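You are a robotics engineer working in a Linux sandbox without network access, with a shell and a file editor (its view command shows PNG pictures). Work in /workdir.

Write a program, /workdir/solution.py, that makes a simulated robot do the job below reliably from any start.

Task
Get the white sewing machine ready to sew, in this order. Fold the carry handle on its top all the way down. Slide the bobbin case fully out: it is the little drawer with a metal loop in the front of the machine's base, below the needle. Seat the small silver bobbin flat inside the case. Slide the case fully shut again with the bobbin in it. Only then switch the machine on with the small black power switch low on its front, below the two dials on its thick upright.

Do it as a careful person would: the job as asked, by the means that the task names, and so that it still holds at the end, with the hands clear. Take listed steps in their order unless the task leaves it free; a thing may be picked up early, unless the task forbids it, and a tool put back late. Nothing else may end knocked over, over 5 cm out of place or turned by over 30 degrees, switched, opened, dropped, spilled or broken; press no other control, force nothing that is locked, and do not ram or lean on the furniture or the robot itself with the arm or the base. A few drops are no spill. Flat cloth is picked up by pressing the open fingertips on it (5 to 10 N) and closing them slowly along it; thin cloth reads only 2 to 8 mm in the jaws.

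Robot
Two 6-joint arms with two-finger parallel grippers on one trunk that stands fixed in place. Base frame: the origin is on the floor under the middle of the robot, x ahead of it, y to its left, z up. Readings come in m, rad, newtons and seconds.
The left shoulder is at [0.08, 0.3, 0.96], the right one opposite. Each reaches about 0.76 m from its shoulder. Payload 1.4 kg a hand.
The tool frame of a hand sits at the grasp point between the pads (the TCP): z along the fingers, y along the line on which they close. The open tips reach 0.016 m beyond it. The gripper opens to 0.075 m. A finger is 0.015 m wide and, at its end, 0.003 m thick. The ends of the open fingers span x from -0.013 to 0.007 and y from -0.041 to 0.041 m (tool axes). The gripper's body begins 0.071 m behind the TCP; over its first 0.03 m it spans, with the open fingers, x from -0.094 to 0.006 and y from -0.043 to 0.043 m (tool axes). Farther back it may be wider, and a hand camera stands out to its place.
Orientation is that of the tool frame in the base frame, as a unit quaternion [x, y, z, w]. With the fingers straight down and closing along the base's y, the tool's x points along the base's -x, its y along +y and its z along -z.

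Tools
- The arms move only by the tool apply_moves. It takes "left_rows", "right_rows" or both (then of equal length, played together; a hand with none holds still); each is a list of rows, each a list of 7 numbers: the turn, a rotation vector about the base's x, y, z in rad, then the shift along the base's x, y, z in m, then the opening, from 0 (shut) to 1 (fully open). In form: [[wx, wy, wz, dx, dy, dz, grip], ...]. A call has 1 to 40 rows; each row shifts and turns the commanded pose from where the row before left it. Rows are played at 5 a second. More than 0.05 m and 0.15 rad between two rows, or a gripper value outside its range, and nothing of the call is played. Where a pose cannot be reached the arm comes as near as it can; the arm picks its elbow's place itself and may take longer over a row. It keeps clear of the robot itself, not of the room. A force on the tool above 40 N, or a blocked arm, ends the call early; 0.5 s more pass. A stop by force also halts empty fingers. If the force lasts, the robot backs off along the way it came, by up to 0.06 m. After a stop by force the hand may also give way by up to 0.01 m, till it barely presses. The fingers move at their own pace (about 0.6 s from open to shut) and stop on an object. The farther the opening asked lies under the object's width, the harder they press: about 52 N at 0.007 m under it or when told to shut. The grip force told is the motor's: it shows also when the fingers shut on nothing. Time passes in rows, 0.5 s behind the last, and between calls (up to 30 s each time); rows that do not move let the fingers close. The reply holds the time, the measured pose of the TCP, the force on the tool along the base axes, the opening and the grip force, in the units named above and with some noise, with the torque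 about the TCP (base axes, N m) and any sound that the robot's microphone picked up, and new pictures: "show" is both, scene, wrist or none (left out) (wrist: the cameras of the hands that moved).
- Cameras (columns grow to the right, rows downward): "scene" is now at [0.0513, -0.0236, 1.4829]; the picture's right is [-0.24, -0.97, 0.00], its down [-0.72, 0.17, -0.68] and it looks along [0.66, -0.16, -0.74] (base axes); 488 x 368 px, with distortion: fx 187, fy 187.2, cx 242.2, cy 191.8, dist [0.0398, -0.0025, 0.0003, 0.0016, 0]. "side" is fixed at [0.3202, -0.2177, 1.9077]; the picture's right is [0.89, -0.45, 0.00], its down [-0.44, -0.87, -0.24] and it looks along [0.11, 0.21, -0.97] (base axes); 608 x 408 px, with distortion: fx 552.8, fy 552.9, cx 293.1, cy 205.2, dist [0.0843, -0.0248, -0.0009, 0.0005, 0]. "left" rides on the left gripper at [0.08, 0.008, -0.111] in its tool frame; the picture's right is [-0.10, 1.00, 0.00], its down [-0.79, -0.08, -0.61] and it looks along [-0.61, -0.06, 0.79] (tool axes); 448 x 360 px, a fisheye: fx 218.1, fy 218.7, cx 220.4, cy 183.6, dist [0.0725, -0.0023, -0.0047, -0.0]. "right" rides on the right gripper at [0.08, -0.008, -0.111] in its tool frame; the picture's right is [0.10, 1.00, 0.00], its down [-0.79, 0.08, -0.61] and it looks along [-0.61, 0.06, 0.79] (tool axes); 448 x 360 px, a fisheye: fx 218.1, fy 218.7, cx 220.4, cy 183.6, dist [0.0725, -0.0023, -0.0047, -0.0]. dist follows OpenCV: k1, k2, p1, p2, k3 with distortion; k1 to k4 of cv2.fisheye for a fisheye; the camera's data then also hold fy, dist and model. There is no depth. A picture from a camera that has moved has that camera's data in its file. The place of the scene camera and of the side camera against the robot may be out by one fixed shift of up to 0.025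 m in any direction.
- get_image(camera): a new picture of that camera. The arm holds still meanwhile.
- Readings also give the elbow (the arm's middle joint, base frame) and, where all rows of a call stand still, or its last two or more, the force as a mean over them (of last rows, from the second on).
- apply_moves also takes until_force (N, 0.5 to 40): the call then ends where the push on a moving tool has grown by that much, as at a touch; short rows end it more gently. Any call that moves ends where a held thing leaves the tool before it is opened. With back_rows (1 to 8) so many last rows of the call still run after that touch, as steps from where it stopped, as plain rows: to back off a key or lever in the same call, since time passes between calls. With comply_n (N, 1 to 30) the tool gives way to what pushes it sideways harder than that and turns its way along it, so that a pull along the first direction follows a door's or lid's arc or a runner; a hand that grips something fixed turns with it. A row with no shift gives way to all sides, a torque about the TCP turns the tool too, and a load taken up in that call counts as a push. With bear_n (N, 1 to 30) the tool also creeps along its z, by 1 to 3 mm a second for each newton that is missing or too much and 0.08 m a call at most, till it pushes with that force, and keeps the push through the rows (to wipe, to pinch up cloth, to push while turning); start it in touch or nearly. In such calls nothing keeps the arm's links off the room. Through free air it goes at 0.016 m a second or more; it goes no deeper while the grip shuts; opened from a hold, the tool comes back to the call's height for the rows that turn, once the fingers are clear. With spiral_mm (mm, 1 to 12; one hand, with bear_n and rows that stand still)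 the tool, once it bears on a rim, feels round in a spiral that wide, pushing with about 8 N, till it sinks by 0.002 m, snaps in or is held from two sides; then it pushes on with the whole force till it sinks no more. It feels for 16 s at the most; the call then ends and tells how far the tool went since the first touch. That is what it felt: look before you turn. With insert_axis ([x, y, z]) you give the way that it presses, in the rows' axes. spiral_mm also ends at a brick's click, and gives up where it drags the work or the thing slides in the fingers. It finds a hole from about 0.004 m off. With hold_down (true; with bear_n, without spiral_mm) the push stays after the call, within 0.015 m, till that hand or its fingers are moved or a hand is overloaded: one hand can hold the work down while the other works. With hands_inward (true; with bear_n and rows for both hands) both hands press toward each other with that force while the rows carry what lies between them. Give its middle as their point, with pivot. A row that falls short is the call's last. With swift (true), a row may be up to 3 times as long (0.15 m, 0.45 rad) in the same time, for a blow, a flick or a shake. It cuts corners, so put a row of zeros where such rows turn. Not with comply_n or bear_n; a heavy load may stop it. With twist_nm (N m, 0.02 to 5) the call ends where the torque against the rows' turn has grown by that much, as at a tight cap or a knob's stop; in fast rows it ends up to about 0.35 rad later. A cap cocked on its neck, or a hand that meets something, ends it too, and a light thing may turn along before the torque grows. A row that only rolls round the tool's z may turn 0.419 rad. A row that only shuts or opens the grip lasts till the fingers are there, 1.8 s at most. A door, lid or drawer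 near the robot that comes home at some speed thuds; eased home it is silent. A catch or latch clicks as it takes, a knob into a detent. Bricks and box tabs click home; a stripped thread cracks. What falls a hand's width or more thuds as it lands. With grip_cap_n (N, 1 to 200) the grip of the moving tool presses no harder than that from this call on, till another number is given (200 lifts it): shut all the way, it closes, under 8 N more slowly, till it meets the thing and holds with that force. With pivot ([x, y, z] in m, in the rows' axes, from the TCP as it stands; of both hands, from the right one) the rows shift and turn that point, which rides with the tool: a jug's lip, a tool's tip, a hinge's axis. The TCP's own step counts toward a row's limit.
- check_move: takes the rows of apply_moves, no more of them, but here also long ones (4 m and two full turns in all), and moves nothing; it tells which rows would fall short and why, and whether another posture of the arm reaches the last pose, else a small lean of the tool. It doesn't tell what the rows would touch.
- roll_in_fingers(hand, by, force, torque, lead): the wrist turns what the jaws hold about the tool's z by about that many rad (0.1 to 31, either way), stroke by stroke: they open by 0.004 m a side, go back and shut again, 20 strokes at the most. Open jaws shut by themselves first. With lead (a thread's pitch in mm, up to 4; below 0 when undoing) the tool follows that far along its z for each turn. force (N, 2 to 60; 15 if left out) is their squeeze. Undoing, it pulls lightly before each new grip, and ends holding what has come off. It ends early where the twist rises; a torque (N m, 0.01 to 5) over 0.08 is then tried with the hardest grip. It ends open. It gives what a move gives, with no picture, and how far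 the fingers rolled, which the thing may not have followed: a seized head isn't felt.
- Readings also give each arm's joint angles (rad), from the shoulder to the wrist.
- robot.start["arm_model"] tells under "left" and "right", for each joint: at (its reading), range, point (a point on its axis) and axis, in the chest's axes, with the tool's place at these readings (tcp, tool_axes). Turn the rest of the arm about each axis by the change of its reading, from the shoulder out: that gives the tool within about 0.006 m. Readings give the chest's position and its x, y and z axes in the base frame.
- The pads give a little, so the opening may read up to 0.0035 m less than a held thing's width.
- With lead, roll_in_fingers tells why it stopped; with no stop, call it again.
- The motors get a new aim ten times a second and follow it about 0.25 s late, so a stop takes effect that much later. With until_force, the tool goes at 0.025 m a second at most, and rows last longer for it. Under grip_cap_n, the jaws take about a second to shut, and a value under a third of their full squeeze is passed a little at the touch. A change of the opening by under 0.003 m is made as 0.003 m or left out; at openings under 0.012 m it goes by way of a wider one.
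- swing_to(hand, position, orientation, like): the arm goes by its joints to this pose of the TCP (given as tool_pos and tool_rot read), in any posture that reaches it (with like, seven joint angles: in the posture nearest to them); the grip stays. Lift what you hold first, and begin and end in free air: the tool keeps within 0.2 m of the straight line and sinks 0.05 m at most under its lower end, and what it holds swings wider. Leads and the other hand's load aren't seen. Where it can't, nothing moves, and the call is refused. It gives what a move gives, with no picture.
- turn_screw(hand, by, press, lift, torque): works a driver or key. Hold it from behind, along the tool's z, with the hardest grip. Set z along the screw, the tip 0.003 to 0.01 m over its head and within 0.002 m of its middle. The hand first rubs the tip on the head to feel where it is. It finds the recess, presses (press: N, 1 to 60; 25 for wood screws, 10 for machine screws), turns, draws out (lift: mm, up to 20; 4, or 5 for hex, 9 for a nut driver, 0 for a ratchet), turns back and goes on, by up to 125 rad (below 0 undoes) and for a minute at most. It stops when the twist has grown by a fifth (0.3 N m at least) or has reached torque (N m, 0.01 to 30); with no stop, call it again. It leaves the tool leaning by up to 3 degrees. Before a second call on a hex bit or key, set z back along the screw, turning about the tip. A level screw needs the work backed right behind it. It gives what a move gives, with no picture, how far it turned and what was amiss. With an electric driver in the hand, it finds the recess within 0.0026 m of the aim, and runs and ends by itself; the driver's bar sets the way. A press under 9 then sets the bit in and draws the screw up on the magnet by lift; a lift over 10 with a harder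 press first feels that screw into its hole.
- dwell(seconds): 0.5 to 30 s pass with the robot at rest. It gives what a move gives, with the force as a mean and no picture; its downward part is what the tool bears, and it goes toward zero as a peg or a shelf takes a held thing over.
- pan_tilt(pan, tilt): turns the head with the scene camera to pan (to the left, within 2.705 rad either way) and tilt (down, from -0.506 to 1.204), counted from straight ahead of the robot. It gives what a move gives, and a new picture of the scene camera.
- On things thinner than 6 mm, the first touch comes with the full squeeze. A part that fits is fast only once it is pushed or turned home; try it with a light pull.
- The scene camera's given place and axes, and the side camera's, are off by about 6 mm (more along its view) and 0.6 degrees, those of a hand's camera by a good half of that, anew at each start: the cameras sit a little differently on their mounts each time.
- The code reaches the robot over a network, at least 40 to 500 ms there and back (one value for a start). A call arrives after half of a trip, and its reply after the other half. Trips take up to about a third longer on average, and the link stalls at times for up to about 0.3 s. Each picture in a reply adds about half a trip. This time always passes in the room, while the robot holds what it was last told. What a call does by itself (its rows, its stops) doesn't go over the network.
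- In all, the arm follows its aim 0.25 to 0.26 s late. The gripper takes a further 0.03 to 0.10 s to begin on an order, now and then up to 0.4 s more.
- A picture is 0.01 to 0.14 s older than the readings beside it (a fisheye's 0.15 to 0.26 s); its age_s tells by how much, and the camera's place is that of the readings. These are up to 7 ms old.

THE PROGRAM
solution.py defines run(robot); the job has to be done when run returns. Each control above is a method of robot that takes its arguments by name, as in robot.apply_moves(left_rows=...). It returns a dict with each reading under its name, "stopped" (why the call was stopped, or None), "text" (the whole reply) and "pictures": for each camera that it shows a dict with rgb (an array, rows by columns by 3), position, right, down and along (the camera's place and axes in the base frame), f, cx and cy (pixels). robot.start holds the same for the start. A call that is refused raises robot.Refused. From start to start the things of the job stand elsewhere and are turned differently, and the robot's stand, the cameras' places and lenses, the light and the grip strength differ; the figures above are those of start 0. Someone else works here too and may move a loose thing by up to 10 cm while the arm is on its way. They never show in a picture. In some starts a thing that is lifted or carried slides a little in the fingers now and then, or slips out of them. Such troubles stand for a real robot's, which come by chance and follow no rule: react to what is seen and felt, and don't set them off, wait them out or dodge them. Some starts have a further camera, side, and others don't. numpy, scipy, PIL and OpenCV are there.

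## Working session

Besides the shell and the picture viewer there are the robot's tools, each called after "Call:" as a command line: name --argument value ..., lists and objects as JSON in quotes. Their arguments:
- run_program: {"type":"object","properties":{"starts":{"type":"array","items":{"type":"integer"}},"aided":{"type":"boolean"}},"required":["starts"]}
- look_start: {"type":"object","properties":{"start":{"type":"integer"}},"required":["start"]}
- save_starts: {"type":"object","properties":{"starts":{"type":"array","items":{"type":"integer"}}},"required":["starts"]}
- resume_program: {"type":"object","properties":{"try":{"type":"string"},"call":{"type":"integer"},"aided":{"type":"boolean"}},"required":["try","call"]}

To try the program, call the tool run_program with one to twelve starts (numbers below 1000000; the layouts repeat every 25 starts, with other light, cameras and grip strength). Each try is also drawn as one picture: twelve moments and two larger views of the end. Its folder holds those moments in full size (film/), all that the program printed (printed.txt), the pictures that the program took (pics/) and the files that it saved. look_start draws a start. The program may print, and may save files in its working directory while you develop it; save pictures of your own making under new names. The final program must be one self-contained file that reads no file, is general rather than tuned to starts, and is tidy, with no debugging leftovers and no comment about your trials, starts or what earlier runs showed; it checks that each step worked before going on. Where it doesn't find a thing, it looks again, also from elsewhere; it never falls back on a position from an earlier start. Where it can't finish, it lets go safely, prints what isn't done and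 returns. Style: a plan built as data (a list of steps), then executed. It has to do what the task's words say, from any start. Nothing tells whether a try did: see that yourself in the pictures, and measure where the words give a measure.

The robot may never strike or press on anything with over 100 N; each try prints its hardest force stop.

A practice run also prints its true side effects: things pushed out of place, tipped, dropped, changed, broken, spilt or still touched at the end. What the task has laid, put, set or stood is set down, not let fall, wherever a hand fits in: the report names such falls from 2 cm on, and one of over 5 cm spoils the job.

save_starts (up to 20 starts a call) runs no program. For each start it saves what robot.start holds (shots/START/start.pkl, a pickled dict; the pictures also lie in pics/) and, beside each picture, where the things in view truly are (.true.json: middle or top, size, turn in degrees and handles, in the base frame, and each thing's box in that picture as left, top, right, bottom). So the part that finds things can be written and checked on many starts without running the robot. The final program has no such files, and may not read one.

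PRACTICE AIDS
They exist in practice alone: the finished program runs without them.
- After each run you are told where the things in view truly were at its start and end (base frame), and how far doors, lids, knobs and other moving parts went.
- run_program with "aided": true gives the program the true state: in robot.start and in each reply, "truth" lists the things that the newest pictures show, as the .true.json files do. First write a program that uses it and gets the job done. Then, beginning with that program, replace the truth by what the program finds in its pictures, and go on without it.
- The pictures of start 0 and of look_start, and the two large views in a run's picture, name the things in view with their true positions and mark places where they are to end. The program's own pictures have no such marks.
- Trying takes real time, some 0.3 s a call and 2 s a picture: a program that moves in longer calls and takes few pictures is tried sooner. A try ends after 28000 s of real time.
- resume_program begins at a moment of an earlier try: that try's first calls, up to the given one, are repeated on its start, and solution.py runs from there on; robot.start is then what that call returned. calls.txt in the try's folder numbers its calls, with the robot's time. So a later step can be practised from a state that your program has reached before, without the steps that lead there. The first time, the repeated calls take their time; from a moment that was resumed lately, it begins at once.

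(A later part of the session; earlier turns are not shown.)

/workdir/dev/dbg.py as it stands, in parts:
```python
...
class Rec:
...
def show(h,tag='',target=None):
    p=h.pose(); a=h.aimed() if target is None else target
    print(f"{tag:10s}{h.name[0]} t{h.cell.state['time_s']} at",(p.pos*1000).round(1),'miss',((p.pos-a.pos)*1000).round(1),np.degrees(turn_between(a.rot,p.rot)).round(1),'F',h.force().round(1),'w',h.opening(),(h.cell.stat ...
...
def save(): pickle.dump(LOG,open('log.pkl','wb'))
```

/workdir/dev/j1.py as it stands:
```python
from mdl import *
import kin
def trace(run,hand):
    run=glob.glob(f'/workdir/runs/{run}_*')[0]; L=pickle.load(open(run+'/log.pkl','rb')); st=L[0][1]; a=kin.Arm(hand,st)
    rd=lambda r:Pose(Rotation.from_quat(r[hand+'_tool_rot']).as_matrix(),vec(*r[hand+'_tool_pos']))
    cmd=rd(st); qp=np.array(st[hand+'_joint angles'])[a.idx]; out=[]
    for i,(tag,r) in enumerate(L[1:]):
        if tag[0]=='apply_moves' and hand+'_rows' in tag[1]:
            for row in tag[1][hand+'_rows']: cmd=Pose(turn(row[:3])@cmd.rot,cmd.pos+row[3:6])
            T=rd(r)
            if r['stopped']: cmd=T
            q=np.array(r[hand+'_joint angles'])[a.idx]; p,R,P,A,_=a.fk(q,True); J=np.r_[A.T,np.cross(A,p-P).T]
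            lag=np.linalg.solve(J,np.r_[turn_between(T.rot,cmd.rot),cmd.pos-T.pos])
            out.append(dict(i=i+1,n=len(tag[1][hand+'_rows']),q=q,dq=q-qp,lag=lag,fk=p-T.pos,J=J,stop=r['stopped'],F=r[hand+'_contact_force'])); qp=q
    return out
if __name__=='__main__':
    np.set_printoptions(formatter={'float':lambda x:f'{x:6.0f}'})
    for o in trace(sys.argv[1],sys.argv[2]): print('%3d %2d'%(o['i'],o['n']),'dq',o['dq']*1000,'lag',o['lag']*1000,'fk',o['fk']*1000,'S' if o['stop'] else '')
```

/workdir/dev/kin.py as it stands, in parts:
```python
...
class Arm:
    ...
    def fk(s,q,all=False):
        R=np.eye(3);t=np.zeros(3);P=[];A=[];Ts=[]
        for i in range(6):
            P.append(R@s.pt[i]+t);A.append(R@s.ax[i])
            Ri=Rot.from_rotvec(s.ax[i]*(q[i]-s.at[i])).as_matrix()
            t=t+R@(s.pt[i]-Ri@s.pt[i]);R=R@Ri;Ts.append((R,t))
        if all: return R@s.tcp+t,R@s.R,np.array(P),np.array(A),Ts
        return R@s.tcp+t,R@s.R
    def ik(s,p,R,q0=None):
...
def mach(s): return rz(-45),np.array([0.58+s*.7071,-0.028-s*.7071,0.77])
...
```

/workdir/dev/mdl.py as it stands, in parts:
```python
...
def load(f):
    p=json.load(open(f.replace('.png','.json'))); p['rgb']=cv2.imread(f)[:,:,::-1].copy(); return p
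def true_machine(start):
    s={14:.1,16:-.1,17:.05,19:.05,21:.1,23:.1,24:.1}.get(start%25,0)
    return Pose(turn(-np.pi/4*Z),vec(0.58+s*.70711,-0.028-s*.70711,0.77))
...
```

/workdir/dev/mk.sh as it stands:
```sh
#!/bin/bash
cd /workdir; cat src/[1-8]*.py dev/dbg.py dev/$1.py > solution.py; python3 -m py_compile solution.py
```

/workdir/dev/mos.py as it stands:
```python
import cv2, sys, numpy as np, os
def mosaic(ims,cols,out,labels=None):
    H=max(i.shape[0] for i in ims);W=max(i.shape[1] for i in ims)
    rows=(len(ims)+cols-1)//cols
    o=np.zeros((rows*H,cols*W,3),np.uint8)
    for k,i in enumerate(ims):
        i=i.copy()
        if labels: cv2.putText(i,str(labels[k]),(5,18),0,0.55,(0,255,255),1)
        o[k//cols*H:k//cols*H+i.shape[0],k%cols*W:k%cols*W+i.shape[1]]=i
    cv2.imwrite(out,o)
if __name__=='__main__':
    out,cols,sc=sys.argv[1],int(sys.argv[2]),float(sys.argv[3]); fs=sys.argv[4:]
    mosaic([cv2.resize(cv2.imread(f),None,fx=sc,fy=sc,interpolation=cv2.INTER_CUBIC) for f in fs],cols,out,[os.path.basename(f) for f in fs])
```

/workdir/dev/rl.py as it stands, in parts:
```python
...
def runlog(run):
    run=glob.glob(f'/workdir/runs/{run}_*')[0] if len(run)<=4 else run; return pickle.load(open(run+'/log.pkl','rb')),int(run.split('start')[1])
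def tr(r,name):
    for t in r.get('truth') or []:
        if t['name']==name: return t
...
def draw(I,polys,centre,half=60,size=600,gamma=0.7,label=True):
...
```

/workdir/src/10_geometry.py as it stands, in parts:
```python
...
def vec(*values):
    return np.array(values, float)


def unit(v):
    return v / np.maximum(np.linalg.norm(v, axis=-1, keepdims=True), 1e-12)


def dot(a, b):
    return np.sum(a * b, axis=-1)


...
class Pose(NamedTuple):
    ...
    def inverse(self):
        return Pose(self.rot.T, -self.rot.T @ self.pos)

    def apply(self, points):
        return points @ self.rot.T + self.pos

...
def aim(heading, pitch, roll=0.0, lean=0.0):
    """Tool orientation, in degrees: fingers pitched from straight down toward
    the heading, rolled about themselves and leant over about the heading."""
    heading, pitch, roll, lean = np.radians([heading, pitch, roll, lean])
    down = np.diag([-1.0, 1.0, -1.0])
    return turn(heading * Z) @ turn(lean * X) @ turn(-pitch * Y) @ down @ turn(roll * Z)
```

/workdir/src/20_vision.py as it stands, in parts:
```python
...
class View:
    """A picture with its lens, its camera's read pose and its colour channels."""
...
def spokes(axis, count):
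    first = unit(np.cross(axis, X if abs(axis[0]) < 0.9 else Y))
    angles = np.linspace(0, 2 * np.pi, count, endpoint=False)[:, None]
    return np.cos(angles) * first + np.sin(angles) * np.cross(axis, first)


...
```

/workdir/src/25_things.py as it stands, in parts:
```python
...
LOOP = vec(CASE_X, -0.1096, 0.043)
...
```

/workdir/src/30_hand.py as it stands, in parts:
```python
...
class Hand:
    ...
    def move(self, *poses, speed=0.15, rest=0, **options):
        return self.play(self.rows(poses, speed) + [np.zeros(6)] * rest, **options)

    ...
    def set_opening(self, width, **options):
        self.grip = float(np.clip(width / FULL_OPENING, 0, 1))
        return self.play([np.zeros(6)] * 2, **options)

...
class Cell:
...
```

```bash
cd /workdir/dev; python3 j1.py 006 left | head -20; python3 - <<'E'
from rl import *
L,st=runlog('006'); M=true_machine(st)
for i,(tag,r) in enumerate(L[:16]):
    T=M.inverse()@Pose(Rotation.from_quat(r['left_tool_rot']).as_matrix(),vec(*r['left_tool_pos']))
    m=tr(r,'sewing machine')
    print(i,T.pos,T.rot[:,2],r['left_contact_force'],m and (m['centre'],m['yaw']),r['stopped'])
E
cd ..; python3 dev/mos.py dev/a.png 2 1.3 runs/006_start3/film/00_0s.png runs/006_start3/film/01_6s.png runs/006_start3/film/04_17s.png runs/006_start3/film/11_43s.png; python3 -c "
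import cv2;print(cv2.imread('runs/006_start3/film/00_0s.png').shape)"
```

```text
  1 13 dq [   879     -2     66   -248    269    132] lag [    22     41    -19   -207    -66    -95] fk [     0      0      0] 
  2  1 dq [     0      2      0      0     -2      0] lag [    23     42    -21   -204    -64    -94] fk [     0     -0     -1] 
  3  1 dq [     0      0      0      0      0      0] lag [    22     41    -20   -206    -66    -95] fk [     0      0     -1] 
  4  1 dq [     0      0      0      0      0      0] lag [    22     41    -20   -206    -66    -95] fk [     0      0     -1] 
  5  1 dq [     2      1     -1      0      9      4] lag [    25     43    -25   -201    -68    -95] fk [     0     -0      0] 
  6  1 dq [     3      5     -4      5      7      3] lag [    27     44    -28   -198    -70    -93] fk [     0     -0      0] 
  7  1 dq [     6      7     -3      2     15     12] lag [    27     40    -28   -196    -79   -103] fk [    -0     -0      0] 
  8  1 dq [     1      4     -6      4      2      6] lag [    31     41    -30   -195    -75   -105] fk [     0     -1      0] 
  9  1 dq [     6     12     -8     10     16     12] lag [    30     34    -25   -201    -83   -114] fk [     0     -0     -0] 
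 10  1 dq [     0      0      0      0      0      0] lag [    35     39    -30   -196    -78   -110] fk [     0      0     -0] 
 11  1 dq [    33     46    -26   -174    -61    -84] lag [    -2      6    -10    -21    -20    -19] fk [     0      1     -0] 
 12  1 dq [     3      3     -7    -18     -6     -9] lag [    -1      8    -10      2    -11     -9] fk [     1     -0      0] 
 13  1 dq [     0      2     -7      4     -5      0] lag [    -1      8     -5      0     -8     -8] fk [     0     -0     -0] 
 14  1 dq [     0      0      0      0      0      0] lag [    -1      8     -4     -0     -8     -9] fk [     0      0     -0] 
 15  1 dq [    -1      0      1      0      0     -5] lag [    -3      3      2     -6    -12     -8] fk [    -1     -0     -1] 
 16  1 dq [    -4     -2      0     -4    -10     -5] lag [    -4     -2      9     -9     -8     -5] fk [    -0     -0      0] 
 17  1 dq [    -2      0      9    -10      0      0] lag [    -6     -6      6     -4    -12     -9] fk [    -0      0     -0] 
 18  1 dq [    -5      0      7     -7     -6     -9] lag [    -6    -11      5     -4    -12     -5] fk [    -0      0     -0] 
 19  1 dq [    -7     -2      4     -4     -8      2] lag [    -5    -13      4     -2     -8     -8] fk [     0      0      0] 
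 20  1 dq [    -2      0      1     -2      0     -4] lag [    -8    -17      9     -8    -14    -10] fk [     1     -0      0] 
0 [-0.3628  0.1051  0.1155] [-0.      0.0085 -1.    ] [0.6, 0.5, -0.2] ([0.58, -0.028, 0.916], -45.0) None
1 [-0.2212 -0.1302  0.1012] [ 0.2049  0.255  -0.945 ] [-7.8, 7.8, 9.0] ([0.6, -0.05, 0.916], -42.0) None
2 [-0.2213 -0.1303  0.1011] [ 0.2058  0.2533 -0.9453] [-10.3, 10.5, 9.0] ([0.6, -0.05, 0.916], -42.0) None
3 [-0.2212 -0.1304  0.1011] [ 0.2049  0.255  -0.945 ] [-9.2, 10.6, 8.8] ([0.6, -0.05, 0.916], -42.0) None
4 [-0.2212 -0.1304  0.1011] [ 0.2049  0.255  -0.945 ] [-10.5, 10.6, 9.2] ([0.6, -0.05, 0.916], -42.0) None
5 [-0.2213 -0.13    0.1005] [ 0.2039  0.2613 -0.9435] [-10.9, 12.7, 8.4] ([0.6, -0.05, 0.916], -42.0) None
6 [-0.2213 -0.13    0.1   ] [ 0.2008  0.2685 -0.9421] [-13.5, 17.4, 7.4] ([0.6, -0.05, 0.916], -42.0) None
7 [-0.221  -0.1299  0.0988] [ 0.1973  0.2831 -0.9386] [-12.1, 15.8, 7.6] ([0.6, -0.05, 0.916], -42.0) None
8 [-0.2209 -0.1304  0.0984] [ 0.194   0.2845 -0.9388] [-12.9, 18.8, 6.2] ([0.6, -0.05, 0.916], -42.0) None
9 [-0.221  -0.1308  0.0973] [ 0.1847  0.2984 -0.9364] [-11.8, 16.4, 7.4] ([0.6, -0.05, 0.916], -42.0) None
10 [-0.221  -0.131   0.0973] [ 0.1847  0.2984 -0.9364] [-10.3, 15.1, 7.3] ([0.6, -0.05, 0.916], -42.0) None
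11 [-0.1767 -0.1563  0.0867] [ 0.3328  0.212  -0.9188] [-2.6, 5.6, -0.4] ([0.6, -0.05, 0.916], -42.0) None
12 [-0.1715 -0.1592  0.0874] [ 0.3504  0.2047 -0.914 ] [-5.0, 6.7, 0.0] ([0.6, -0.05, 0.916], -42.0) None
13 [-0.1701 -0.1597  0.0886] [ 0.3536  0.2017 -0.9134] [-2.5, 4.6, -0.2] ([0.6, -0.05, 0.916], -42.0) None
14 [-0.17   -0.1598  0.0886] [ 0.3536  0.2017 -0.9134] [-2.9, 4.3, 0.0] ([0.6, -0.05, 0.916], -42.0) None
15 [-0.1698 -0.1585  0.0889] [ 0.3537  0.2013 -0.9135] [-2.0, 3.1, -0.1] ([0.6, -0.05, 0.916], -42.0) None
(400, 640, 3)
```

View /workdir/dev/a.png

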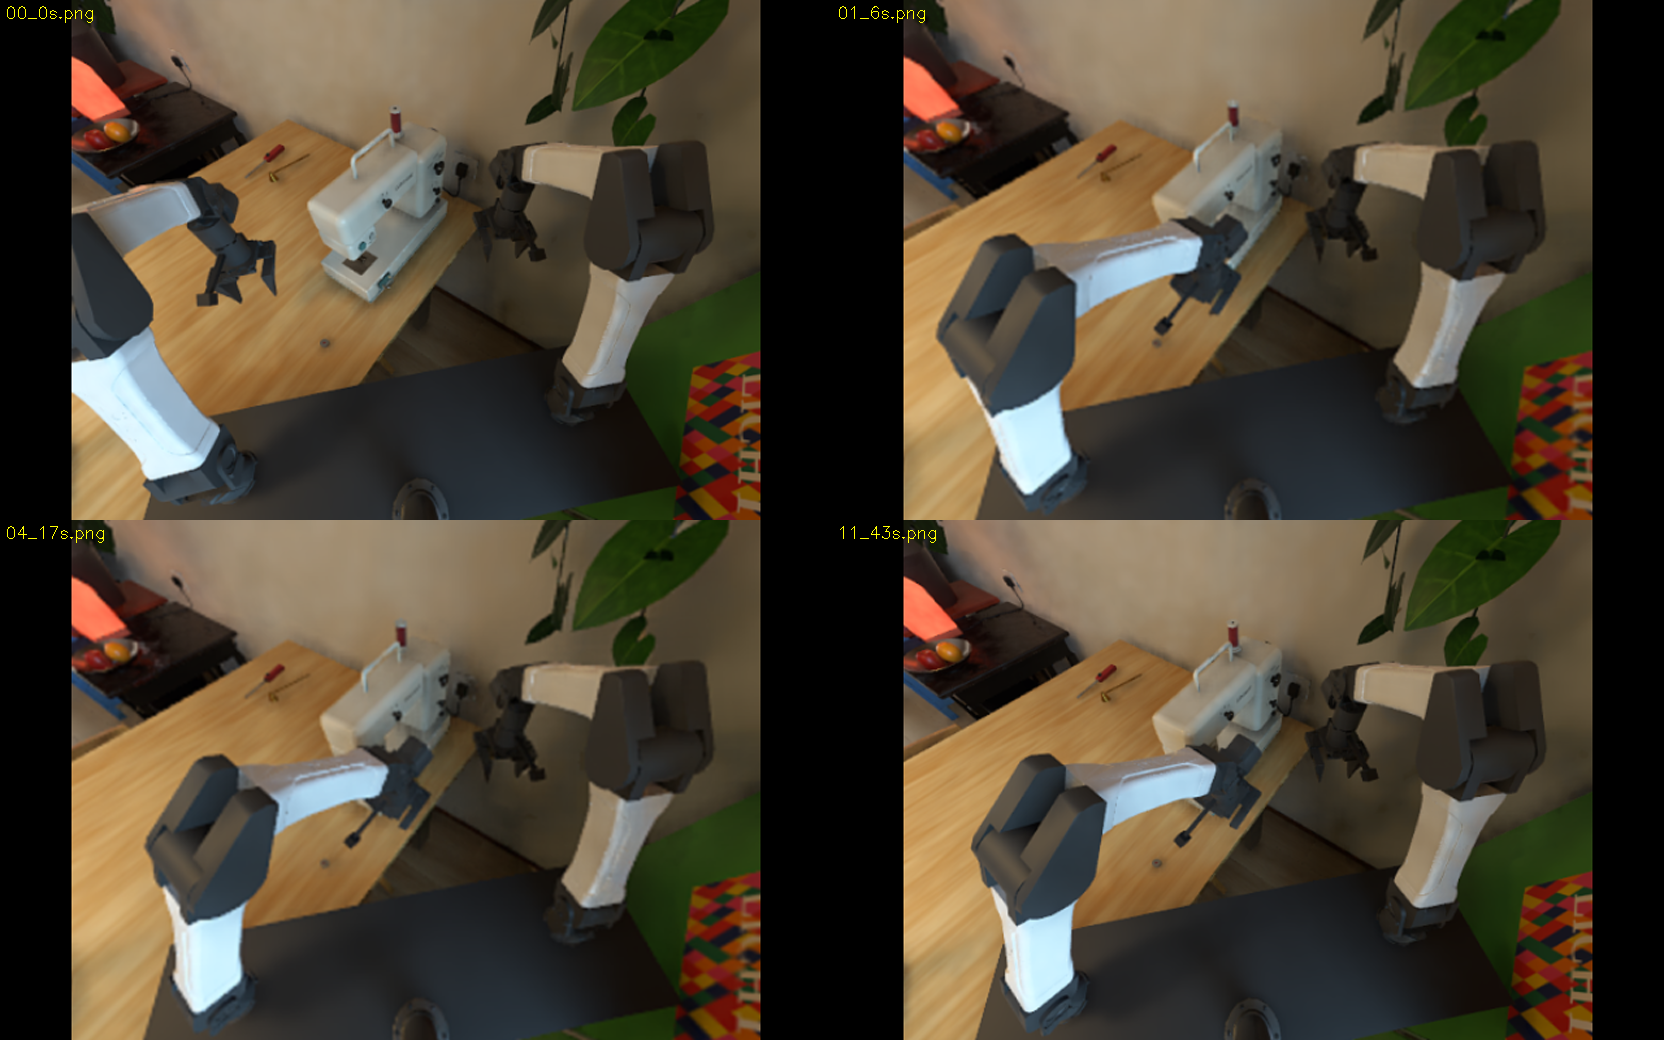

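```bash
cd /workdir; python3 - <<'E'
import json
print([(i,round(json.load(open(f'shots/{i}/pics/000_scene.json'))['f'])) for i in range(40)])
E
cat > dev/x3.py <<'E'
def run(robot):
    c=Cell(Rec(robot)); c.machine=Pose(np.eye(3),np.zeros(3)); L,R=c.left,c.right
    try:
        c.state=c.robot.pan_tilt(pan=0.2,tilt=0.5)
        L.move(Pose(aim(0,30),vec(0.38,0.3,1.05)),Pose(aim(0,70),vec(0.42,0.3,1.25)),Pose(aim(-52,90),vec(0.34,-0.05,1.33)))
        for w,rolls in ((0.075,(-112,-90,-60,-30,0,30,60,90,112)),(0.025,(112,90,60,30,0,-30,-60,-90,-112)),(0,(-90,-45,0,45,90))):
            L.set_opening(w)
            for r in rolls:
                L.move(Pose(aim(-52,90,r),vec(0.34,-0.05,1.33)),rest=1); show(L); c.robot.get_image(camera='scene')
    finally: save()
E
dev/mk.sh x3
```

```text
[(0, 187), (1, 213), (2, 201), (3, 190), (4, 183), (5, 251), (6, 243), (7, 242), (8, 213), (9, 220), (10, 186), (11, 224), (12, 191), (13, 244), (14, 251), (15, 253), (16, 181), (17, 203), (18, 246), (19, 182), (20, 190), (21, 231), (22, 230), (23, 186), (24, 214), (25, 181), (26, 194), (27, 193), (28, 219), (29, 201), (30, 202), (31, 232), (32, 184), (33, 246), (34, 230), (35, 208), (36, 181), (37, 197), (38, 237), (39, 244)]
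```

Call:
run_program --starts '[14]' --aided true

```text
start 14: the program ran to its end; ended at 61 s after 51 calls; force stops 0; side effects: sewing machine carry handle was not taken as far as it goes; picture: runs/007_start14/film.png
truly, at the start (base frame, m): sewing machine carry handle middle [0.654, -0.089, 1.095], turned to 0.0 degrees (shut 0.0, open 85.0); bobbin case middle [0.507, -0.052, 0.806], slid to 0.0 (shut 0.0, open 0.052); bobbin middle [0.33, 0.107, 0.776], turned 170.0 degrees; sewing machine bobbin case top [0.516, -0.042, 0.803], turned -45.0 degrees; sewing machine reverse key middle [0.532, -0.054, 0.955], slid to -0.0 (shut 0.0, open 0.003); sewing machine tension dial middle [0.564, -0.101, 1.02], turned to 50.0 degrees (shut 0.0, open 100.0); sewing machine length dial middle [0.691, -0.249, 0.92], turned to 100.0 degrees (shut 0.0, open 150.0); sewing machine start key middle [0.508, -0.03, 0.955], slid to -0.0 (shut 0.0, open 0.003); sewing machine stitch dial middle [0.691, -0.249, 0.995], turned to 0.0 degrees (shut 0.0, open 110.0); sewing machine middle [0.651, -0.099, 0.916], turned -45.0 degrees; presser foot lever middle [0.575, -0.017, 0.898], slid to 0.0 (shut 0.0, open 0.012); sewing machine plug middle [0.82, -0.367, 0.88], turned -135.0 degrees; sewing machine handwheel middle [0.804, -0.252, 0.995], turned to 0.0 degrees (shut 0.0, open 360.0); thread spool middle [0.753, -0.152, 1.09], turned 135.0 degrees; sewing machine cord middle [0.831, -0.303, 0.789]
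truly, at the end (base frame, m): sewing machine carry handle middle [0.654, -0.089, 1.095], turned to 0.0 degrees (shut 0.0, open 85.0); bobbin case middle [0.507, -0.052, 0.806], slid to 0.0 (shut 0.0, open 0.052); bobbin middle [0.33, 0.107, 0.776], turned 170.0 degrees; sewing machine bobbin case top [0.516, -0.042, 0.803], turned -45.0 degrees; sewing machine reverse key middle [0.532, -0.054, 0.955], slid to -0.0 (shut 0.0, open 0.003); sewing machine tension dial middle [0.564, -0.101, 1.02], turned to 50.0 degrees (shut 0.0, open 100.0); sewing machine length dial middle [0.691, -0.249, 0.92], turned to 100.0 degrees (shut 0.0, open 150.0); sewing machine start key middle [0.508, -0.03, 0.955], slid to -0.0 (shut 0.0, open 0.003); sewing machine stitch dial middle [0.691, -0.249, 0.995], turned to 0.0 degrees (shut 0.0, open 110.0); sewing machine middle [0.651, -0.099, 0.916], turned -45.0 degrees; presser foot lever middle [0.575, -0.017, 0.898], slid to 0.0 (shut 0.0, open 0.012); sewing machine plug middle [0.82, -0.367, 0.88], turned -135.0 degrees; sewing machine handwheel middle [0.804, -0.252, 0.995], turned to 0.0 degrees (shut 0.0, open 360.0); thread spool middle [0.753, -0.152, 1.09], turned 135.0 degrees; sewing machine cord middle [0.831, -0.303, 0.789]
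truly, parts that move: sewing machine carry handle turns from 0 (shut) to 85 (open) degrees: 0 at the start, 0 to 0 on the way, 0 at the end; bobbin case slides from 0 (shut) to 52 (open) mm: 0 at the start, 0 to 0 on the way, 0 at the end; sewing machine reverse key slides from 0 (shut) to 3 (open) mm: -0 at the start, -0 to -0 on the way, -0 at the end; sewing machine tension dial turns from 0 (shut) to 100 (open) degrees: 50 at the start, 50 to 50 on the way, 50 at the end; sewing machine length dial turns from 0 (shut) to 150 (open) degrees: 100 at the start, 100 to 100 on the way, 100 at the end; sewing machine start key slides from 0 (shut) to 3 (open) mm: -0 at the start, -0 to -0 on the way, -0 at the end; sewing machine stitch dial turns from 0 (shut) to 110 (open) degrees: 0 at the start, 0 to 0 on the way, 0 at the end; presser foot lever slides from 0 (shut) to 12 (open) mm: 0 at the start, 0 to 0 on the way, 0 at the end
 miss [ 2.1 -0.4 -2.5] [ 0.4 -0.   0.2] F [-0.3  0.9 -2.2] w 0.075 
          l t14.8 at [ 337.6  -49.1 1331.2] miss [-2.4  0.9  1.2] [-0.6  0.1 -0. ] F [-2.8  1.6 -3.9] w 0.075 
          l t16.8 at [ 338.9  -47.9 1332.8] miss [-1.1  2.1  2.8] [-0.6  0.  -0.2] F [ 0.8  0.5 -0.8] w 0.075 
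          l t18.9 at [ 338.9  -48.2 1331.4] miss [-1.1  1.8  1.4] [-0.5 -0.1  0. ] F [-1.   2.6 -4.6] w 0.075 
          l t21.0 at [ 339.1  -48.3 1330.9] miss [-0.9  1.7  0.9] [-0.4  0.2 -0.3] F [-0.2  2.4 -3.7] w 0.075 
          l t23.0 at [ 340.4  -50.5 1329.7] miss [ 0.4 -0.5 -0.3] [-0.   0.7 -0.2] F [ 2.1 -1.6  3.6] w 0.075 
          l t25.1 at [ 341.3  -51.7 1328.7] miss [ 1.3 -1.7 -1.3] [ 0.4  0.5 -0. ] F [ 1.9 -0.8  2. ] w 0.075 
          l t27.1 at [ 341.3  -52.2 1329. ] miss [ 1.3 -2.2 -1. ] [ 0.2  0.8 -0.2] F [ 2.9 -2.1  4.2] w 0.075 
          l t28.9 at [ 340.3  -52.8 1328.3] miss [ 0.3 -2.8 -1.7] [ 0.7  0.7 -0.2] F [ 1.7 -3.2  4.4] w 0.075 
          l t31.4 at [ 340.3  -52.8 1328.5] miss [ 0.3 -2.8 -1.5] [ 0.5  0.6 -0. ] F [ 0.6 -3.3  2.7] w 0.0252 
          l t33.3 at [ 339.   -48.4 1331.3] miss [-1.   1.6  1.3] [ 0.1 -0.2 -0.3] F [-0.6  2.  -4.6] w 0.0252 
          l t35.4 at [ 337.7  -48.3 1332.1] miss [-2.3  1.7  2.1] [ 0.1 -0.2 -0.1] F [-2.5  2.9 -3.9] w 0.0252 
          l t37.4 at [ 337.9  -48.9 1332. ] miss [-2.1  1.1  2. ] [-0.1 -0.1  0.1] F [-2.4  3.9 -7.7] w 0.0252 
          l t39.5 at [ 338.8  -49.  1331.1] miss [-1.2  1.   1.1] [-0.1 -0.3 -0.2] F [-3.   2.1 -3.5] w 0.0252 
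          l t41.5 at [ 340.1  -50.8 1331.9] miss [ 0.1 -0.8  1.9] [ 0.  -0.5  0. ] F [ 1.6 -1.3  2.4] w 0.0252 
          l t43.5 at [ 341.4  -51.9 1327.6] miss [ 1.4 -1.9 -2.4] [0.5 0.2 0.1] F [ 2.3 -3.8  4.4] w 0.0252 
          l t45.6 at [ 341.2  -51.9 1329.6] miss [ 1.2 -1.9 -0.4] [0.4 0.1 0. ] F [ 1.1 -2.2  3.8] w 0.0252 
          l t47.4 at [ 342.4  -51.  1328.4] miss [ 2.4 -1.  -1.6] [0.3 0.  0.1] F [ 1.8 -2.5  3.4] w 0.0252 
          l t50.6 at [ 337.5  -49.5 1331.7] miss [-2.5  0.5  1.7] [-0.5 -0.  -0.1] F [-2.4  1.2 -2.6] w 0.0 
          l t53.0 at [ 338.8  -48.8 1331.6] miss [-1.2  1.2  1.6] [-0.4 -0.2 -0.1] F [-2.6  2.2 -3.9] w 0.0 
          l t55.4 at [ 338.5  -49.1 1331.3] miss [-1.5  0.9  1.3] [-0.3  0.1  0. ] F [-0.1  1.2 -1.4] w 0.0 
          l t57.9 at [ 340.9  -51.5 1328.3] miss [ 0.9 -1.5 -1.7] [ 0.6  0.5 -0.3] F [ 2.  -2.4  4.7] w 0.0 
          l t60.3 at [ 341.7  -51.7 1328.3] miss [ 1.7 -1.7 -1.7] [ 0.5  0.3 -0. ] F [ 2.2 -3.4  3.1] w 0.0
```

```bash
cd /workdir/dev; cat > t5.py <<'E'
from rl import *
L,st=runlog('007'); S=[]
for tag,r in L[2:]:
    if 'left_tool_pos' in r: last=r
    if 'scene' in r['pictures']:
        T=Pose(Rotation.from_quat(last['left_tool_rot']).as_matrix(),vec(*last['left_tool_pos'])); v=View(r['pictures']['scene'])
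        S.append(dict(view=v,camera=T.inverse()@v.pose,pic=r['pictures']['scene'],w=last['left_width'],start=st,cam='s',k=len(S)))
ims=[]
for k in (1,2,3,4,5,6,7,10,12,13,14,16,18,20,22):
    I=S[k]
    if k in(4,13,20): g=[([(-0.044,y,-0.2),(-0.044,y,0.02)],(0,255,0)) for y in np.arange(-.1,.101,.05)]+[([(-0.044,-.1,z),(-0.044,.1,z)],(0,255,0)) for z in np.arange(-.2,.01,.05)]
    elif k in(1,7,10,16,18,22): g=[([(x,0,-0.2),(x,0,0.02)],(0,255,0)) for x in np.arange(-.1,.101,.05)]+[([(-.1,0,z),(.1,0,z)],(0,255,0)) for z in np.arange(-.2,.01,.05)]
    else: g=[]
    ims.append(draw(I,g,(-0.02,0,-0.09),half=135,size=400,gamma=0.5))
mosaic(ims,5,'a.png')
E
python3 t5.py
```

```text
(no output)
```

View /workdir/dev/a.png

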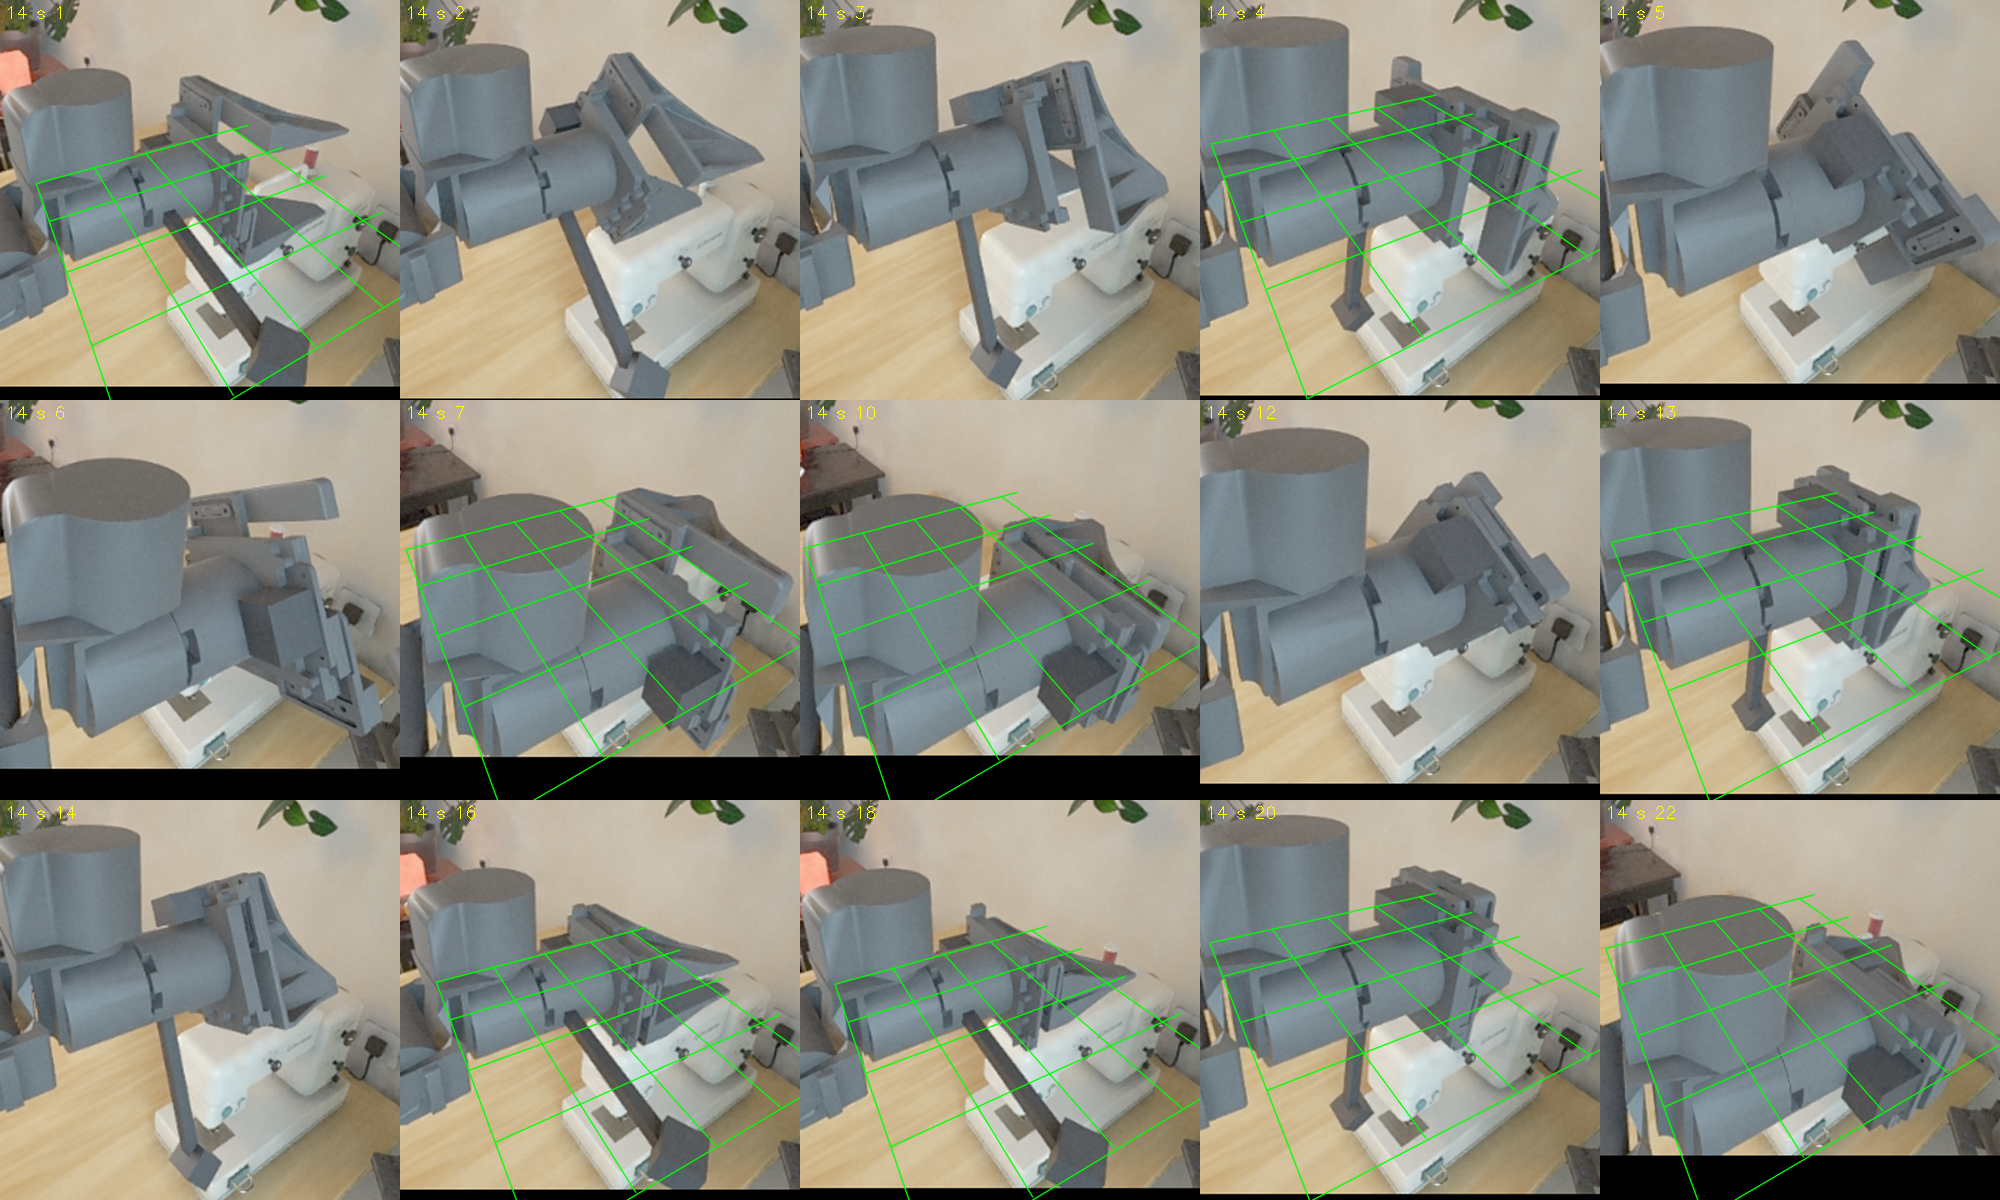

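```bash
cd /workdir
cat > dev/col.py <<'E'
from mdl import *
import kin
def grid(lo,hi,n=5): return np.array(list(itertools.product(*[np.linspace(a,b,n) for a,b in zip(lo,hi)])))
def cyl(a,b,r,n=5):
    a,b=np.array(a,float),np.array(b,float); s=spokes(unit(b-a),12)*r
    return np.concatenate([a+(b-a)*t+s for t in np.linspace(0,1,n)])
def hand_pts(w,side):
    P={}
    f=[]
    for z in np.linspace(0.0155,-0.05,28):
        x0=np.interp(-z,[-0.0155,-0.0088,-0.0006,0.0112,0.05],[-0.005,-0.011,-0.0182,-0.0256,-0.06]); t=np.interp(-z,[-0.012,0.009,0.027,0.05],[0.003,0.0065,0.0135,0.024])
        f+=[(x,s*(w/2+y),z) for x in np.linspace(x0,0.006,6) for y in(0,t) for s in(-1,1)]
    f=np.array(f); P['tip']=f[f[:,2]>0.003]; P['finger']=f[f[:,2]<=0.003]
    P['carriage']=grid((-0.094,-0.043-w/2,-0.075),(0.006,0.043+w/2,-0.05),7); P['plate']=np.r_[grid((-0.094,-0.043,-0.09),(0.006,0.043,-0.07)),grid((-0.1,-.015,-.115),(-.07,.015,-.085),3)]
    P['motor']=cyl((-0.044,0,-0.09),(-0.044,0,-0.2),0.031)
    c=vec(0.08,0.008*side,-0.111); al=vec(-.61,-.06*side,.79)
    P['camera']=np.r_[cyl(c,c-0.028*al,0.02,2),cyl(c-0.015*al,(-0.02,0,-0.13),0.006)]
    return P
OBS={'base':((-.2,-.085,0),(.2,.085,.07)),'upright':((.07,-.064,.066),(.2,.064,.28)),'arm':((-.185,-.05,.194),(.09,.05,.292)),'head':((-.185,-.05,.15),(-.09,.05,.215)),
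 'keys':((-.162,-.056,.173),(-.104,-.05,.197)),'ldial':((.122,-.086,.137),(.148,-.06,.163)),'sdial':((.117,-.086,.207),(.153,-.06,.243)),'tdial':((-.072,-.07,.238),(-.048,-.05,.262)),
 'needle':((-.16,-.025,.07),(-.11,.025,.15)),'spool':((.095,.02,.29),(.125,.05,.35)),'table':((-2,-.2,-.03),(.32,.6,0)),'wall':((.32,-2,-1),(.4,2,2)),'plug':((.27,-.1,.08),(.32,-.04,.14))}
def case_obs(o): return {'cplate':((-.158,-.0894-o,.03),(-.112,-.0864-o,.054)),'cwall1':((-.156,-.086-o,.03),(-.153,-.08,.04)),'cwall2':((-.117,-.086-o,.03),(-.114,-.08,.04))}
def bdist(P,b):
    d=np.maximum(np.array(b[0])-P,P-np.array(b[1])); return (np.linalg.norm(np.maximum(d,0),axis=1)+np.minimum(d.max(1),0)).min()
ARMS={h:kin.Arm(h) for h in('left','right')}
def check(hand,T,w,s,extra={},skip=(),q0=None):
    a=ARMS[hand]; R,t=kin.mach(s); M=Pose(R,t); B=M@T
    q,e,m=a.ik(B.pos,B.rot,q0)
    P={k:T.apply(v) for k,v in hand_pts(w,1 if hand=='left' else -1).items()}
    _,_,J,A,Ts=a.fk(q,True); J=M.inverse().apply(J); A=A@R
    c=J[4]-A[4]*dot(A[4],J[4]-J[5]); c=c+ (J[3]-J[4]-A[4]*dot(A[4],J[3]-J[4]))*0.25
    P['wrist']=np.r_[cyl(c+0.03*A[4],c+0.1*A[4],0.038),cyl(J[3]-.04*A[3],J[3]+.04*A[3],.035)]; P['forearm']=cyl(J[2],J[3],0.04,8)
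    D=sorted((bdist(p,b),k,o) for k,p in P.items() for o,b in {**OBS,**extra}.items() if (k,o) not in skip)
    reach=np.linalg.norm(J[3]-J[1])
    return q,e,m,D,reach
def report(name,hand,T,w,ss=(-.1,0,.1),n=4,**k):
    for s in ss:
        q,e,m,D,reach=check(hand,T,w,s,**k)
        print(f'{name:14s} s{s:5.2f} q',q.round(2),f'err {e*1000:.0f} marg {m:.2f} reach {reach:.3f} ',' '.join(f'{k}/{o}:{d*1000:.0f}' for d,k,o in D[:n]))
def radial(hand,p,s): 
    R,t=kin.mach(s); j=R.T@(vec(0.06,0.3 if hand=='left' else -0.3,0)-t); return np.degrees(np.arctan2(p[1]-j[1],p[0]-j[0]))
E
cd dev; python3 - <<'E'
from col import *
for pitch in (65,70,75):
  for p in ((-0.01,0.03,0.365),(-0.01,-0.025,0.305)):
    for s in(-.1,0,.1): report(f'handle {pitch}','right',Pose(aim(radial('right',p,s),pitch),vec(*p)),0,ss=(s,),n=3)
for pitch in (25,32):
    r=aim(0,pitch,lean=12); report(f'loop {pitch}','left',Pose(r,LOOP-r@vec(0,0,.005)),0.02,extra=case_obs(0))
    r=aim(0,pitch); report(f'place {pitch}','left',Pose(r,vec(-.142,-.114,.033+.0165)),0.026,extra=case_obs(0.052),n=6)
    report(f'above {pitch}','left',Pose(r,vec(-.142,-.114,.09)),0.026,extra=case_obs(0.052),n=6)
for h,p in((90,80),(80,80),(70,75)):
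  for roll in(90,-90):
    r=aim(h,p,roll); report(f'sw {h} {p} {roll}','right',Pose(r,vec(.145,-.068,.095)-r@vec(0.006,0,.016)),0.003); print(r[:,0])
E
```

```text
handle 65      s-0.10 q [ 0.68  0.56  0.88  0.57  1.57 -0.  ] err 0 marg 0.84 reach 0.490  camera/arm:57 tip/arm:61 finger/arm:67
handle 65      s 0.00 q [ 0.51  0.69  0.66  0.66  1.57 -0.  ] err 0 marg 0.62 reach 0.505  camera/arm:55 tip/arm:61 camera/tdial:65
handle 65      s 0.10 q [ 0.36  1.04  0.03  0.93  1.57 -0.  ] err 17 marg 0.00 reach 0.514  camera/arm:49 tip/arm:61 camera/tdial:62
handle 65      s-0.10 q [ 0.66  0.26  1.55  0.2   1.57 -0.  ] err 0 marg 1.33 reach 0.410  tip/arm:1 finger/arm:7 carriage/arm:33
handle 65      s 0.00 q [ 0.49  0.34  1.44  0.23  1.57 -0.  ] err 0 marg 1.31 reach 0.426  tip/arm:1 finger/arm:7 carriage/arm:30
handle 65      s 0.10 q [ 0.32  0.5   1.21  0.3   1.57 -0.  ] err 0 marg 1.18 reach 0.457  tip/arm:1 finger/arm:7 carriage/arm:29
handle 70      s-0.10 q [ 0.68  0.47  1.09  0.36  1.57 -0.  ] err 0 marg 1.06 reach 0.470  camera/arm:49 camera/tdial:60 tip/arm:62
handle 70      s 0.00 q [ 0.51  0.56  0.94  0.41  1.57 -0.  ] err 0 marg 0.91 reach 0.485  camera/arm:46 camera/tdial:53 tip/arm:62
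handle 70      s 0.10 q [ 0.36  0.83  0.49  0.6   1.57 -0.  ] err 0 marg 0.46 reach 0.512  camera/arm:40 camera/tdial:50 tip/arm:62
handle 70      s-0.10 q [ 0.66  0.22  1.67  0.03  1.57 -0.  ] err 0 marg 1.38 reach 0.390  tip/arm:2 finger/arm:7 carriage/arm:31
handle 70      s 0.00 q [ 0.49  0.3   1.57  0.05  1.57 -0.  ] err 0 marg 1.48 reach 0.407  tip/arm:2 finger/arm:7 carriage/arm:26
handle 70      s 0.10 q [ 0.32  0.45  1.36  0.11  1.57 -0.  ] err 0 marg 1.33 reach 0.437  tip/arm:2 finger/arm:7 carriage/arm:24
handle 75      s-0.10 q [ 0.68  0.4   1.26  0.17  1.57 -0.  ] err 0 marg 1.23 reach 0.450  camera/arm:41 camera/tdial:49 tip/arm:63
handle 75      s 0.00 q [ 0.51  0.49  1.14  0.21  1.57 -0.  ] err 0 marg 1.10 reach 0.465  camera/arm:38 camera/tdial:42 tip/arm:63
handle 75      s 0.10 q [ 0.36  0.67  0.84  0.32  1.57 -0.  ] err 0 marg 0.81 reach 0.493  camera/arm:31 camera/tdial:38 tip/arm:63
handle 75      s-0.10 q [ 0.66  0.19  1.78 -0.14  1.57 -0.  ] err 0 marg 1.27 reach 0.370  tip/arm:3 finger/arm:7 carriage/arm:28
handle 75      s 0.00 q [ 0.49  0.27  1.68 -0.12  1.57 -0.  ] err 0 marg 1.37 reach 0.388  tip/arm:3 finger/arm:7 carriage/arm:22
handle 75      s 0.10 q [ 0.32  0.41  1.49 -0.07  1.57 -0.  ] err 0 marg 1.46 reach 0.419  tip/arm:3 finger/arm:7 carriage/arm:20
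loop 25        s-0.10 q [ 0.82  0.33  2.17  0.21  1.77 -0.06] err 0 marg 0.89 reach 0.295  tip/cplate:5 finger/cplate:6 finger/base:8 tip/base:9
loop 25        s 0.00 q [ 0.81  0.65  1.66  0.39  1.77 -0.07] err 0 marg 1.14 reach 0.391  tip/cplate:5 finger/cplate:6 finger/base:8 tip/base:9
loop 25        s 0.10 q [ 0.8   1.07  0.89  0.74  1.77 -0.07] err 0 marg 0.80 reach 0.489  tip/cplate:5 finger/cplate:6 finger/base:8 tip/base:9
place 25       s-0.10 q [ 0.72  0.3   2.18  0.23  1.54 -0.06] err 0 marg 0.88 reach 0.293  finger/base:3 finger/cplate:5 tip/cplate:7 carriage/head:8 tip/cwall1:8 finger/cwall1:9
place 25       s 0.00 q [ 0.73  0.62  1.68  0.41  1.55 -0.05] err 0 marg 1.13 reach 0.389  finger/base:3 finger/cplate:5 tip/cplate:7 carriage/head:8 tip/cwall1:8 finger/cwall1:9
place 25       s 0.10 q [ 0.74  1.04  0.93  0.74  1.55 -0.04] err 0 marg 0.79 reach 0.486  finger/base:3 finger/cplate:5 tip/cplate:7 carriage/head:8 tip/cwall1:8 finger/cwall1:9
above 25       s-0.10 q [ 0.72  0.21  2.1   0.39  1.54 -0.06] err 0 marg 0.95 reach 0.309  carriage/keys:2 carriage/arm:8 carriage/head:8 tip/base:13 plate/keys:15 finger/base:20
above 25       s 0.00 q [ 0.73  0.56  1.61  0.54  1.55 -0.05] err 0 marg 1.00 reach 0.401  carriage/keys:2 carriage/arm:8 carriage/head:8 tip/base:13 plate/keys:15 finger/base:20
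above 25       s 0.10 q [ 0.74  1.01  0.81  0.88  1.55 -0.04] err 0 marg 0.65 reach 0.496  carriage/keys:2 carriage/arm:8 carriage/head:8 tip/base:13 plate/keys:15 finger/base:20
loop 32        s-0.10 q [ 0.81  0.27  2.31  0.    1.76 -0.09] err 0 marg 0.75 reach 0.264  tip/cplate:5 finger/cplate:6 finger/base:7 tip/base:9
loop 32        s 0.00 q [ 0.81  0.57  1.83  0.17  1.76 -0.09] err 0 marg 1.22 reach 0.361  tip/cplate:5 finger/cplate:6 finger/base:7 tip/base:9
loop 32        s 0.10 q [ 0.8   0.93  1.19  0.45  1.76 -0.1 ] err 0 marg 1.08 reach 0.459  tip/cplate:5 finger/cplate:6 finger/base:7 tip/base:9
place 32       s-0.10 q [ 0.71  0.24  2.31  0.03  1.53 -0.06] err 0 marg 0.74 reach 0.263  finger/base:2 finger/cplate:4 tip/cplate:7 carriage/head:8 tip/cwall1:8 finger/cwall1:8
place 32       s 0.00 q [ 0.73  0.55  1.85  0.19  1.54 -0.05] err 0 marg 1.21 reach 0.359  finger/base:2 finger/cplate:4 tip/cplate:7 carriage/head:8 tip/cwall1:8 finger/cwall1:8
place 32       s 0.10 q [ 0.74  0.91  1.21  0.47  1.55 -0.04] err 0 marg 1.07 reach 0.456  finger/base:2 finger/cplate:4 tip/cplate:7 carriage/head:8 tip/cwall1:8 finger/cwall1:8
above 32       s-0.10 q [ 0.71  0.13  2.24  0.21  1.53 -0.06] err 0 marg 0.81 reach 0.279  carriage/keys:2 carriage/arm:8 carriage/head:8 tip/base:14 plate/keys:15 finger/base:20
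above 32       s 0.00 q [ 0.73  0.47  1.78  0.33  1.54 -0.05] err 0 marg 1.21 reach 0.371  carriage/keys:2 carriage/arm:8 carriage/head:8 tip/base:14 plate/keys:15 finger/base:20
above 32       s 0.10 q [ 0.74  0.86  1.13  0.59  1.55 -0.04] err 0 marg 0.94 reach 0.466  carriage/keys:2 carriage/arm:8 carriage/head:8 tip/base:14 plate/keys:15 finger/base:20
sw 90 80 90    s-0.10 q [ 0.07  0.85  2.02 -1.07  0.87  1.42] err 0 marg 0.46 reach 0.324  tip/upright:4 finger/upright:18 tip/base:21 finger/base:21
sw 90 80 90    s 0.00 q [-0.08  1.    1.64 -0.8   0.72  1.37] err 0 marg 0.68 reach 0.396  tip/upright:4 finger/upright:18 tip/base:21 finger/base:21
sw 90 80 90    s 0.10 q [-0.2   1.27  1.04 -0.43  0.61  1.32] err 0 marg 0.57 reach 0.476  tip/upright:4 finger/upright:18 tip/base:21 finger/base:21
[-1.  0. -0.]
sw 90 80 -90   s-0.10 q [ 0.29  0.77  2.29 -1.29  1.08 -1.67] err 0 marg 0.25 reach 0.268  tip/upright:4 finger/upright:18 tip/base:21 finger/base:21
sw 90 80 -90   s 0.00 q [ 0.07  0.85  2.02 -1.07  0.87 -1.72] err 0 marg 0.34 reach 0.324  tip/upright:4 finger/upright:18 tip/base:21 finger/base:21
sw 90 80 -90   s 0.10 q [-0.08  1.    1.64 -0.8   0.72 -1.77] err 0 marg 0.29 reach 0.396  tip/upright:4 finger/upright:18 tip/base:21 finger/base:21
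[ 1. -0. -0.]
sw 80 80 90    s-0.10 q [ 0.12  0.81  2.14 -1.19  1.09  1.48] err 0 marg 0.34 reach 0.300  tip/upright:4 finger/upright:18 tip/base:21 finger/base:21
sw 80 80 90    s 0.00 q [-0.05  0.94  1.8  -0.95  0.92  1.44] err 0 marg 0.58 reach 0.367  tip/upright:4 finger/upright:18 tip/base:21 finger/base:21
sw 80 80 90    s 0.10 q [-0.18  1.16  1.3  -0.64  0.8   1.4 ] err 0 marg 0.66 reach 0.445  tip/upright:4 finger/upright:18 tip/base:21 finger/base:21
[-0.9848  0.1736 -0.    ]
sw 80 80 -90   s-0.10 q [ 0.38  0.77  2.31 -1.32  1.34 -1.61] err 0 marg 0.21 reach 0.265  tip/upright:2 finger/upright:13 tip/base:21 finger/base:21
sw 80 80 -90   s 0.00 q [ 0.15  0.84  2.07 -1.15  1.12 -1.66] err 0 marg 0.39 reach 0.314  tip/upright:2 finger/upright:13 tip/base:21 finger/base:21
sw 80 80 -90   s 0.10 q [-0.02  0.97  1.73 -0.91  0.95 -1.7 ] err 0 marg 0.36 reach 0.380  tip/upright:2 finger/upright:13 tip/base:21 finger/base:21
[ 0.9848 -0.1736 -0.    ]
sw 70 75 90    s-0.10 q [ 0.2   0.71  2.23 -1.1   1.34  1.51] err 0 marg 0.44 reach 0.282  tip/upright:3 finger/upright:16 tip/base:21 finger/base:23
sw 70 75 90    s 0.00 q [ 0.    0.84  1.91 -0.89  1.15  1.45] err 0 marg 0.61 reach 0.346  tip/upright:3 finger/upright:16 tip/base:21 finger/base:23
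sw 70 75 90    s 0.10 q [-0.14  1.03  1.47 -0.62  1.02  1.41] err 0 marg 0.65 reach 0.422  tip/upright:3 finger/upright:16 tip/base:21 finger/base:23
[-0.9397  0.342  -0.    ]
sw 70 75 -90   s-0.10 q [ 0.47  0.7   2.27 -1.14  1.6  -1.56] err 0 marg 0.40 reach 0.272  tip/upright:-0 finger/upright:8 carriage/base:20 tip/base:21
sw 70 75 -90   s 0.00 q [ 0.23  0.77  2.07 -1.01  1.37 -1.62] err 0 marg 0.43 reach 0.314  tip/upright:-0 finger/upright:8 carriage/base:20 tip/base:21
sw 70 75 -90   s 0.10 q [ 0.05  0.91  1.76 -0.81  1.19 -1.68] err 0 marg 0.38 reach 0.375  tip/upright:-0 finger/upright:8 carriage/base:20 tip/base:21
[ 0.9397 -0.342  -0.    ]
```

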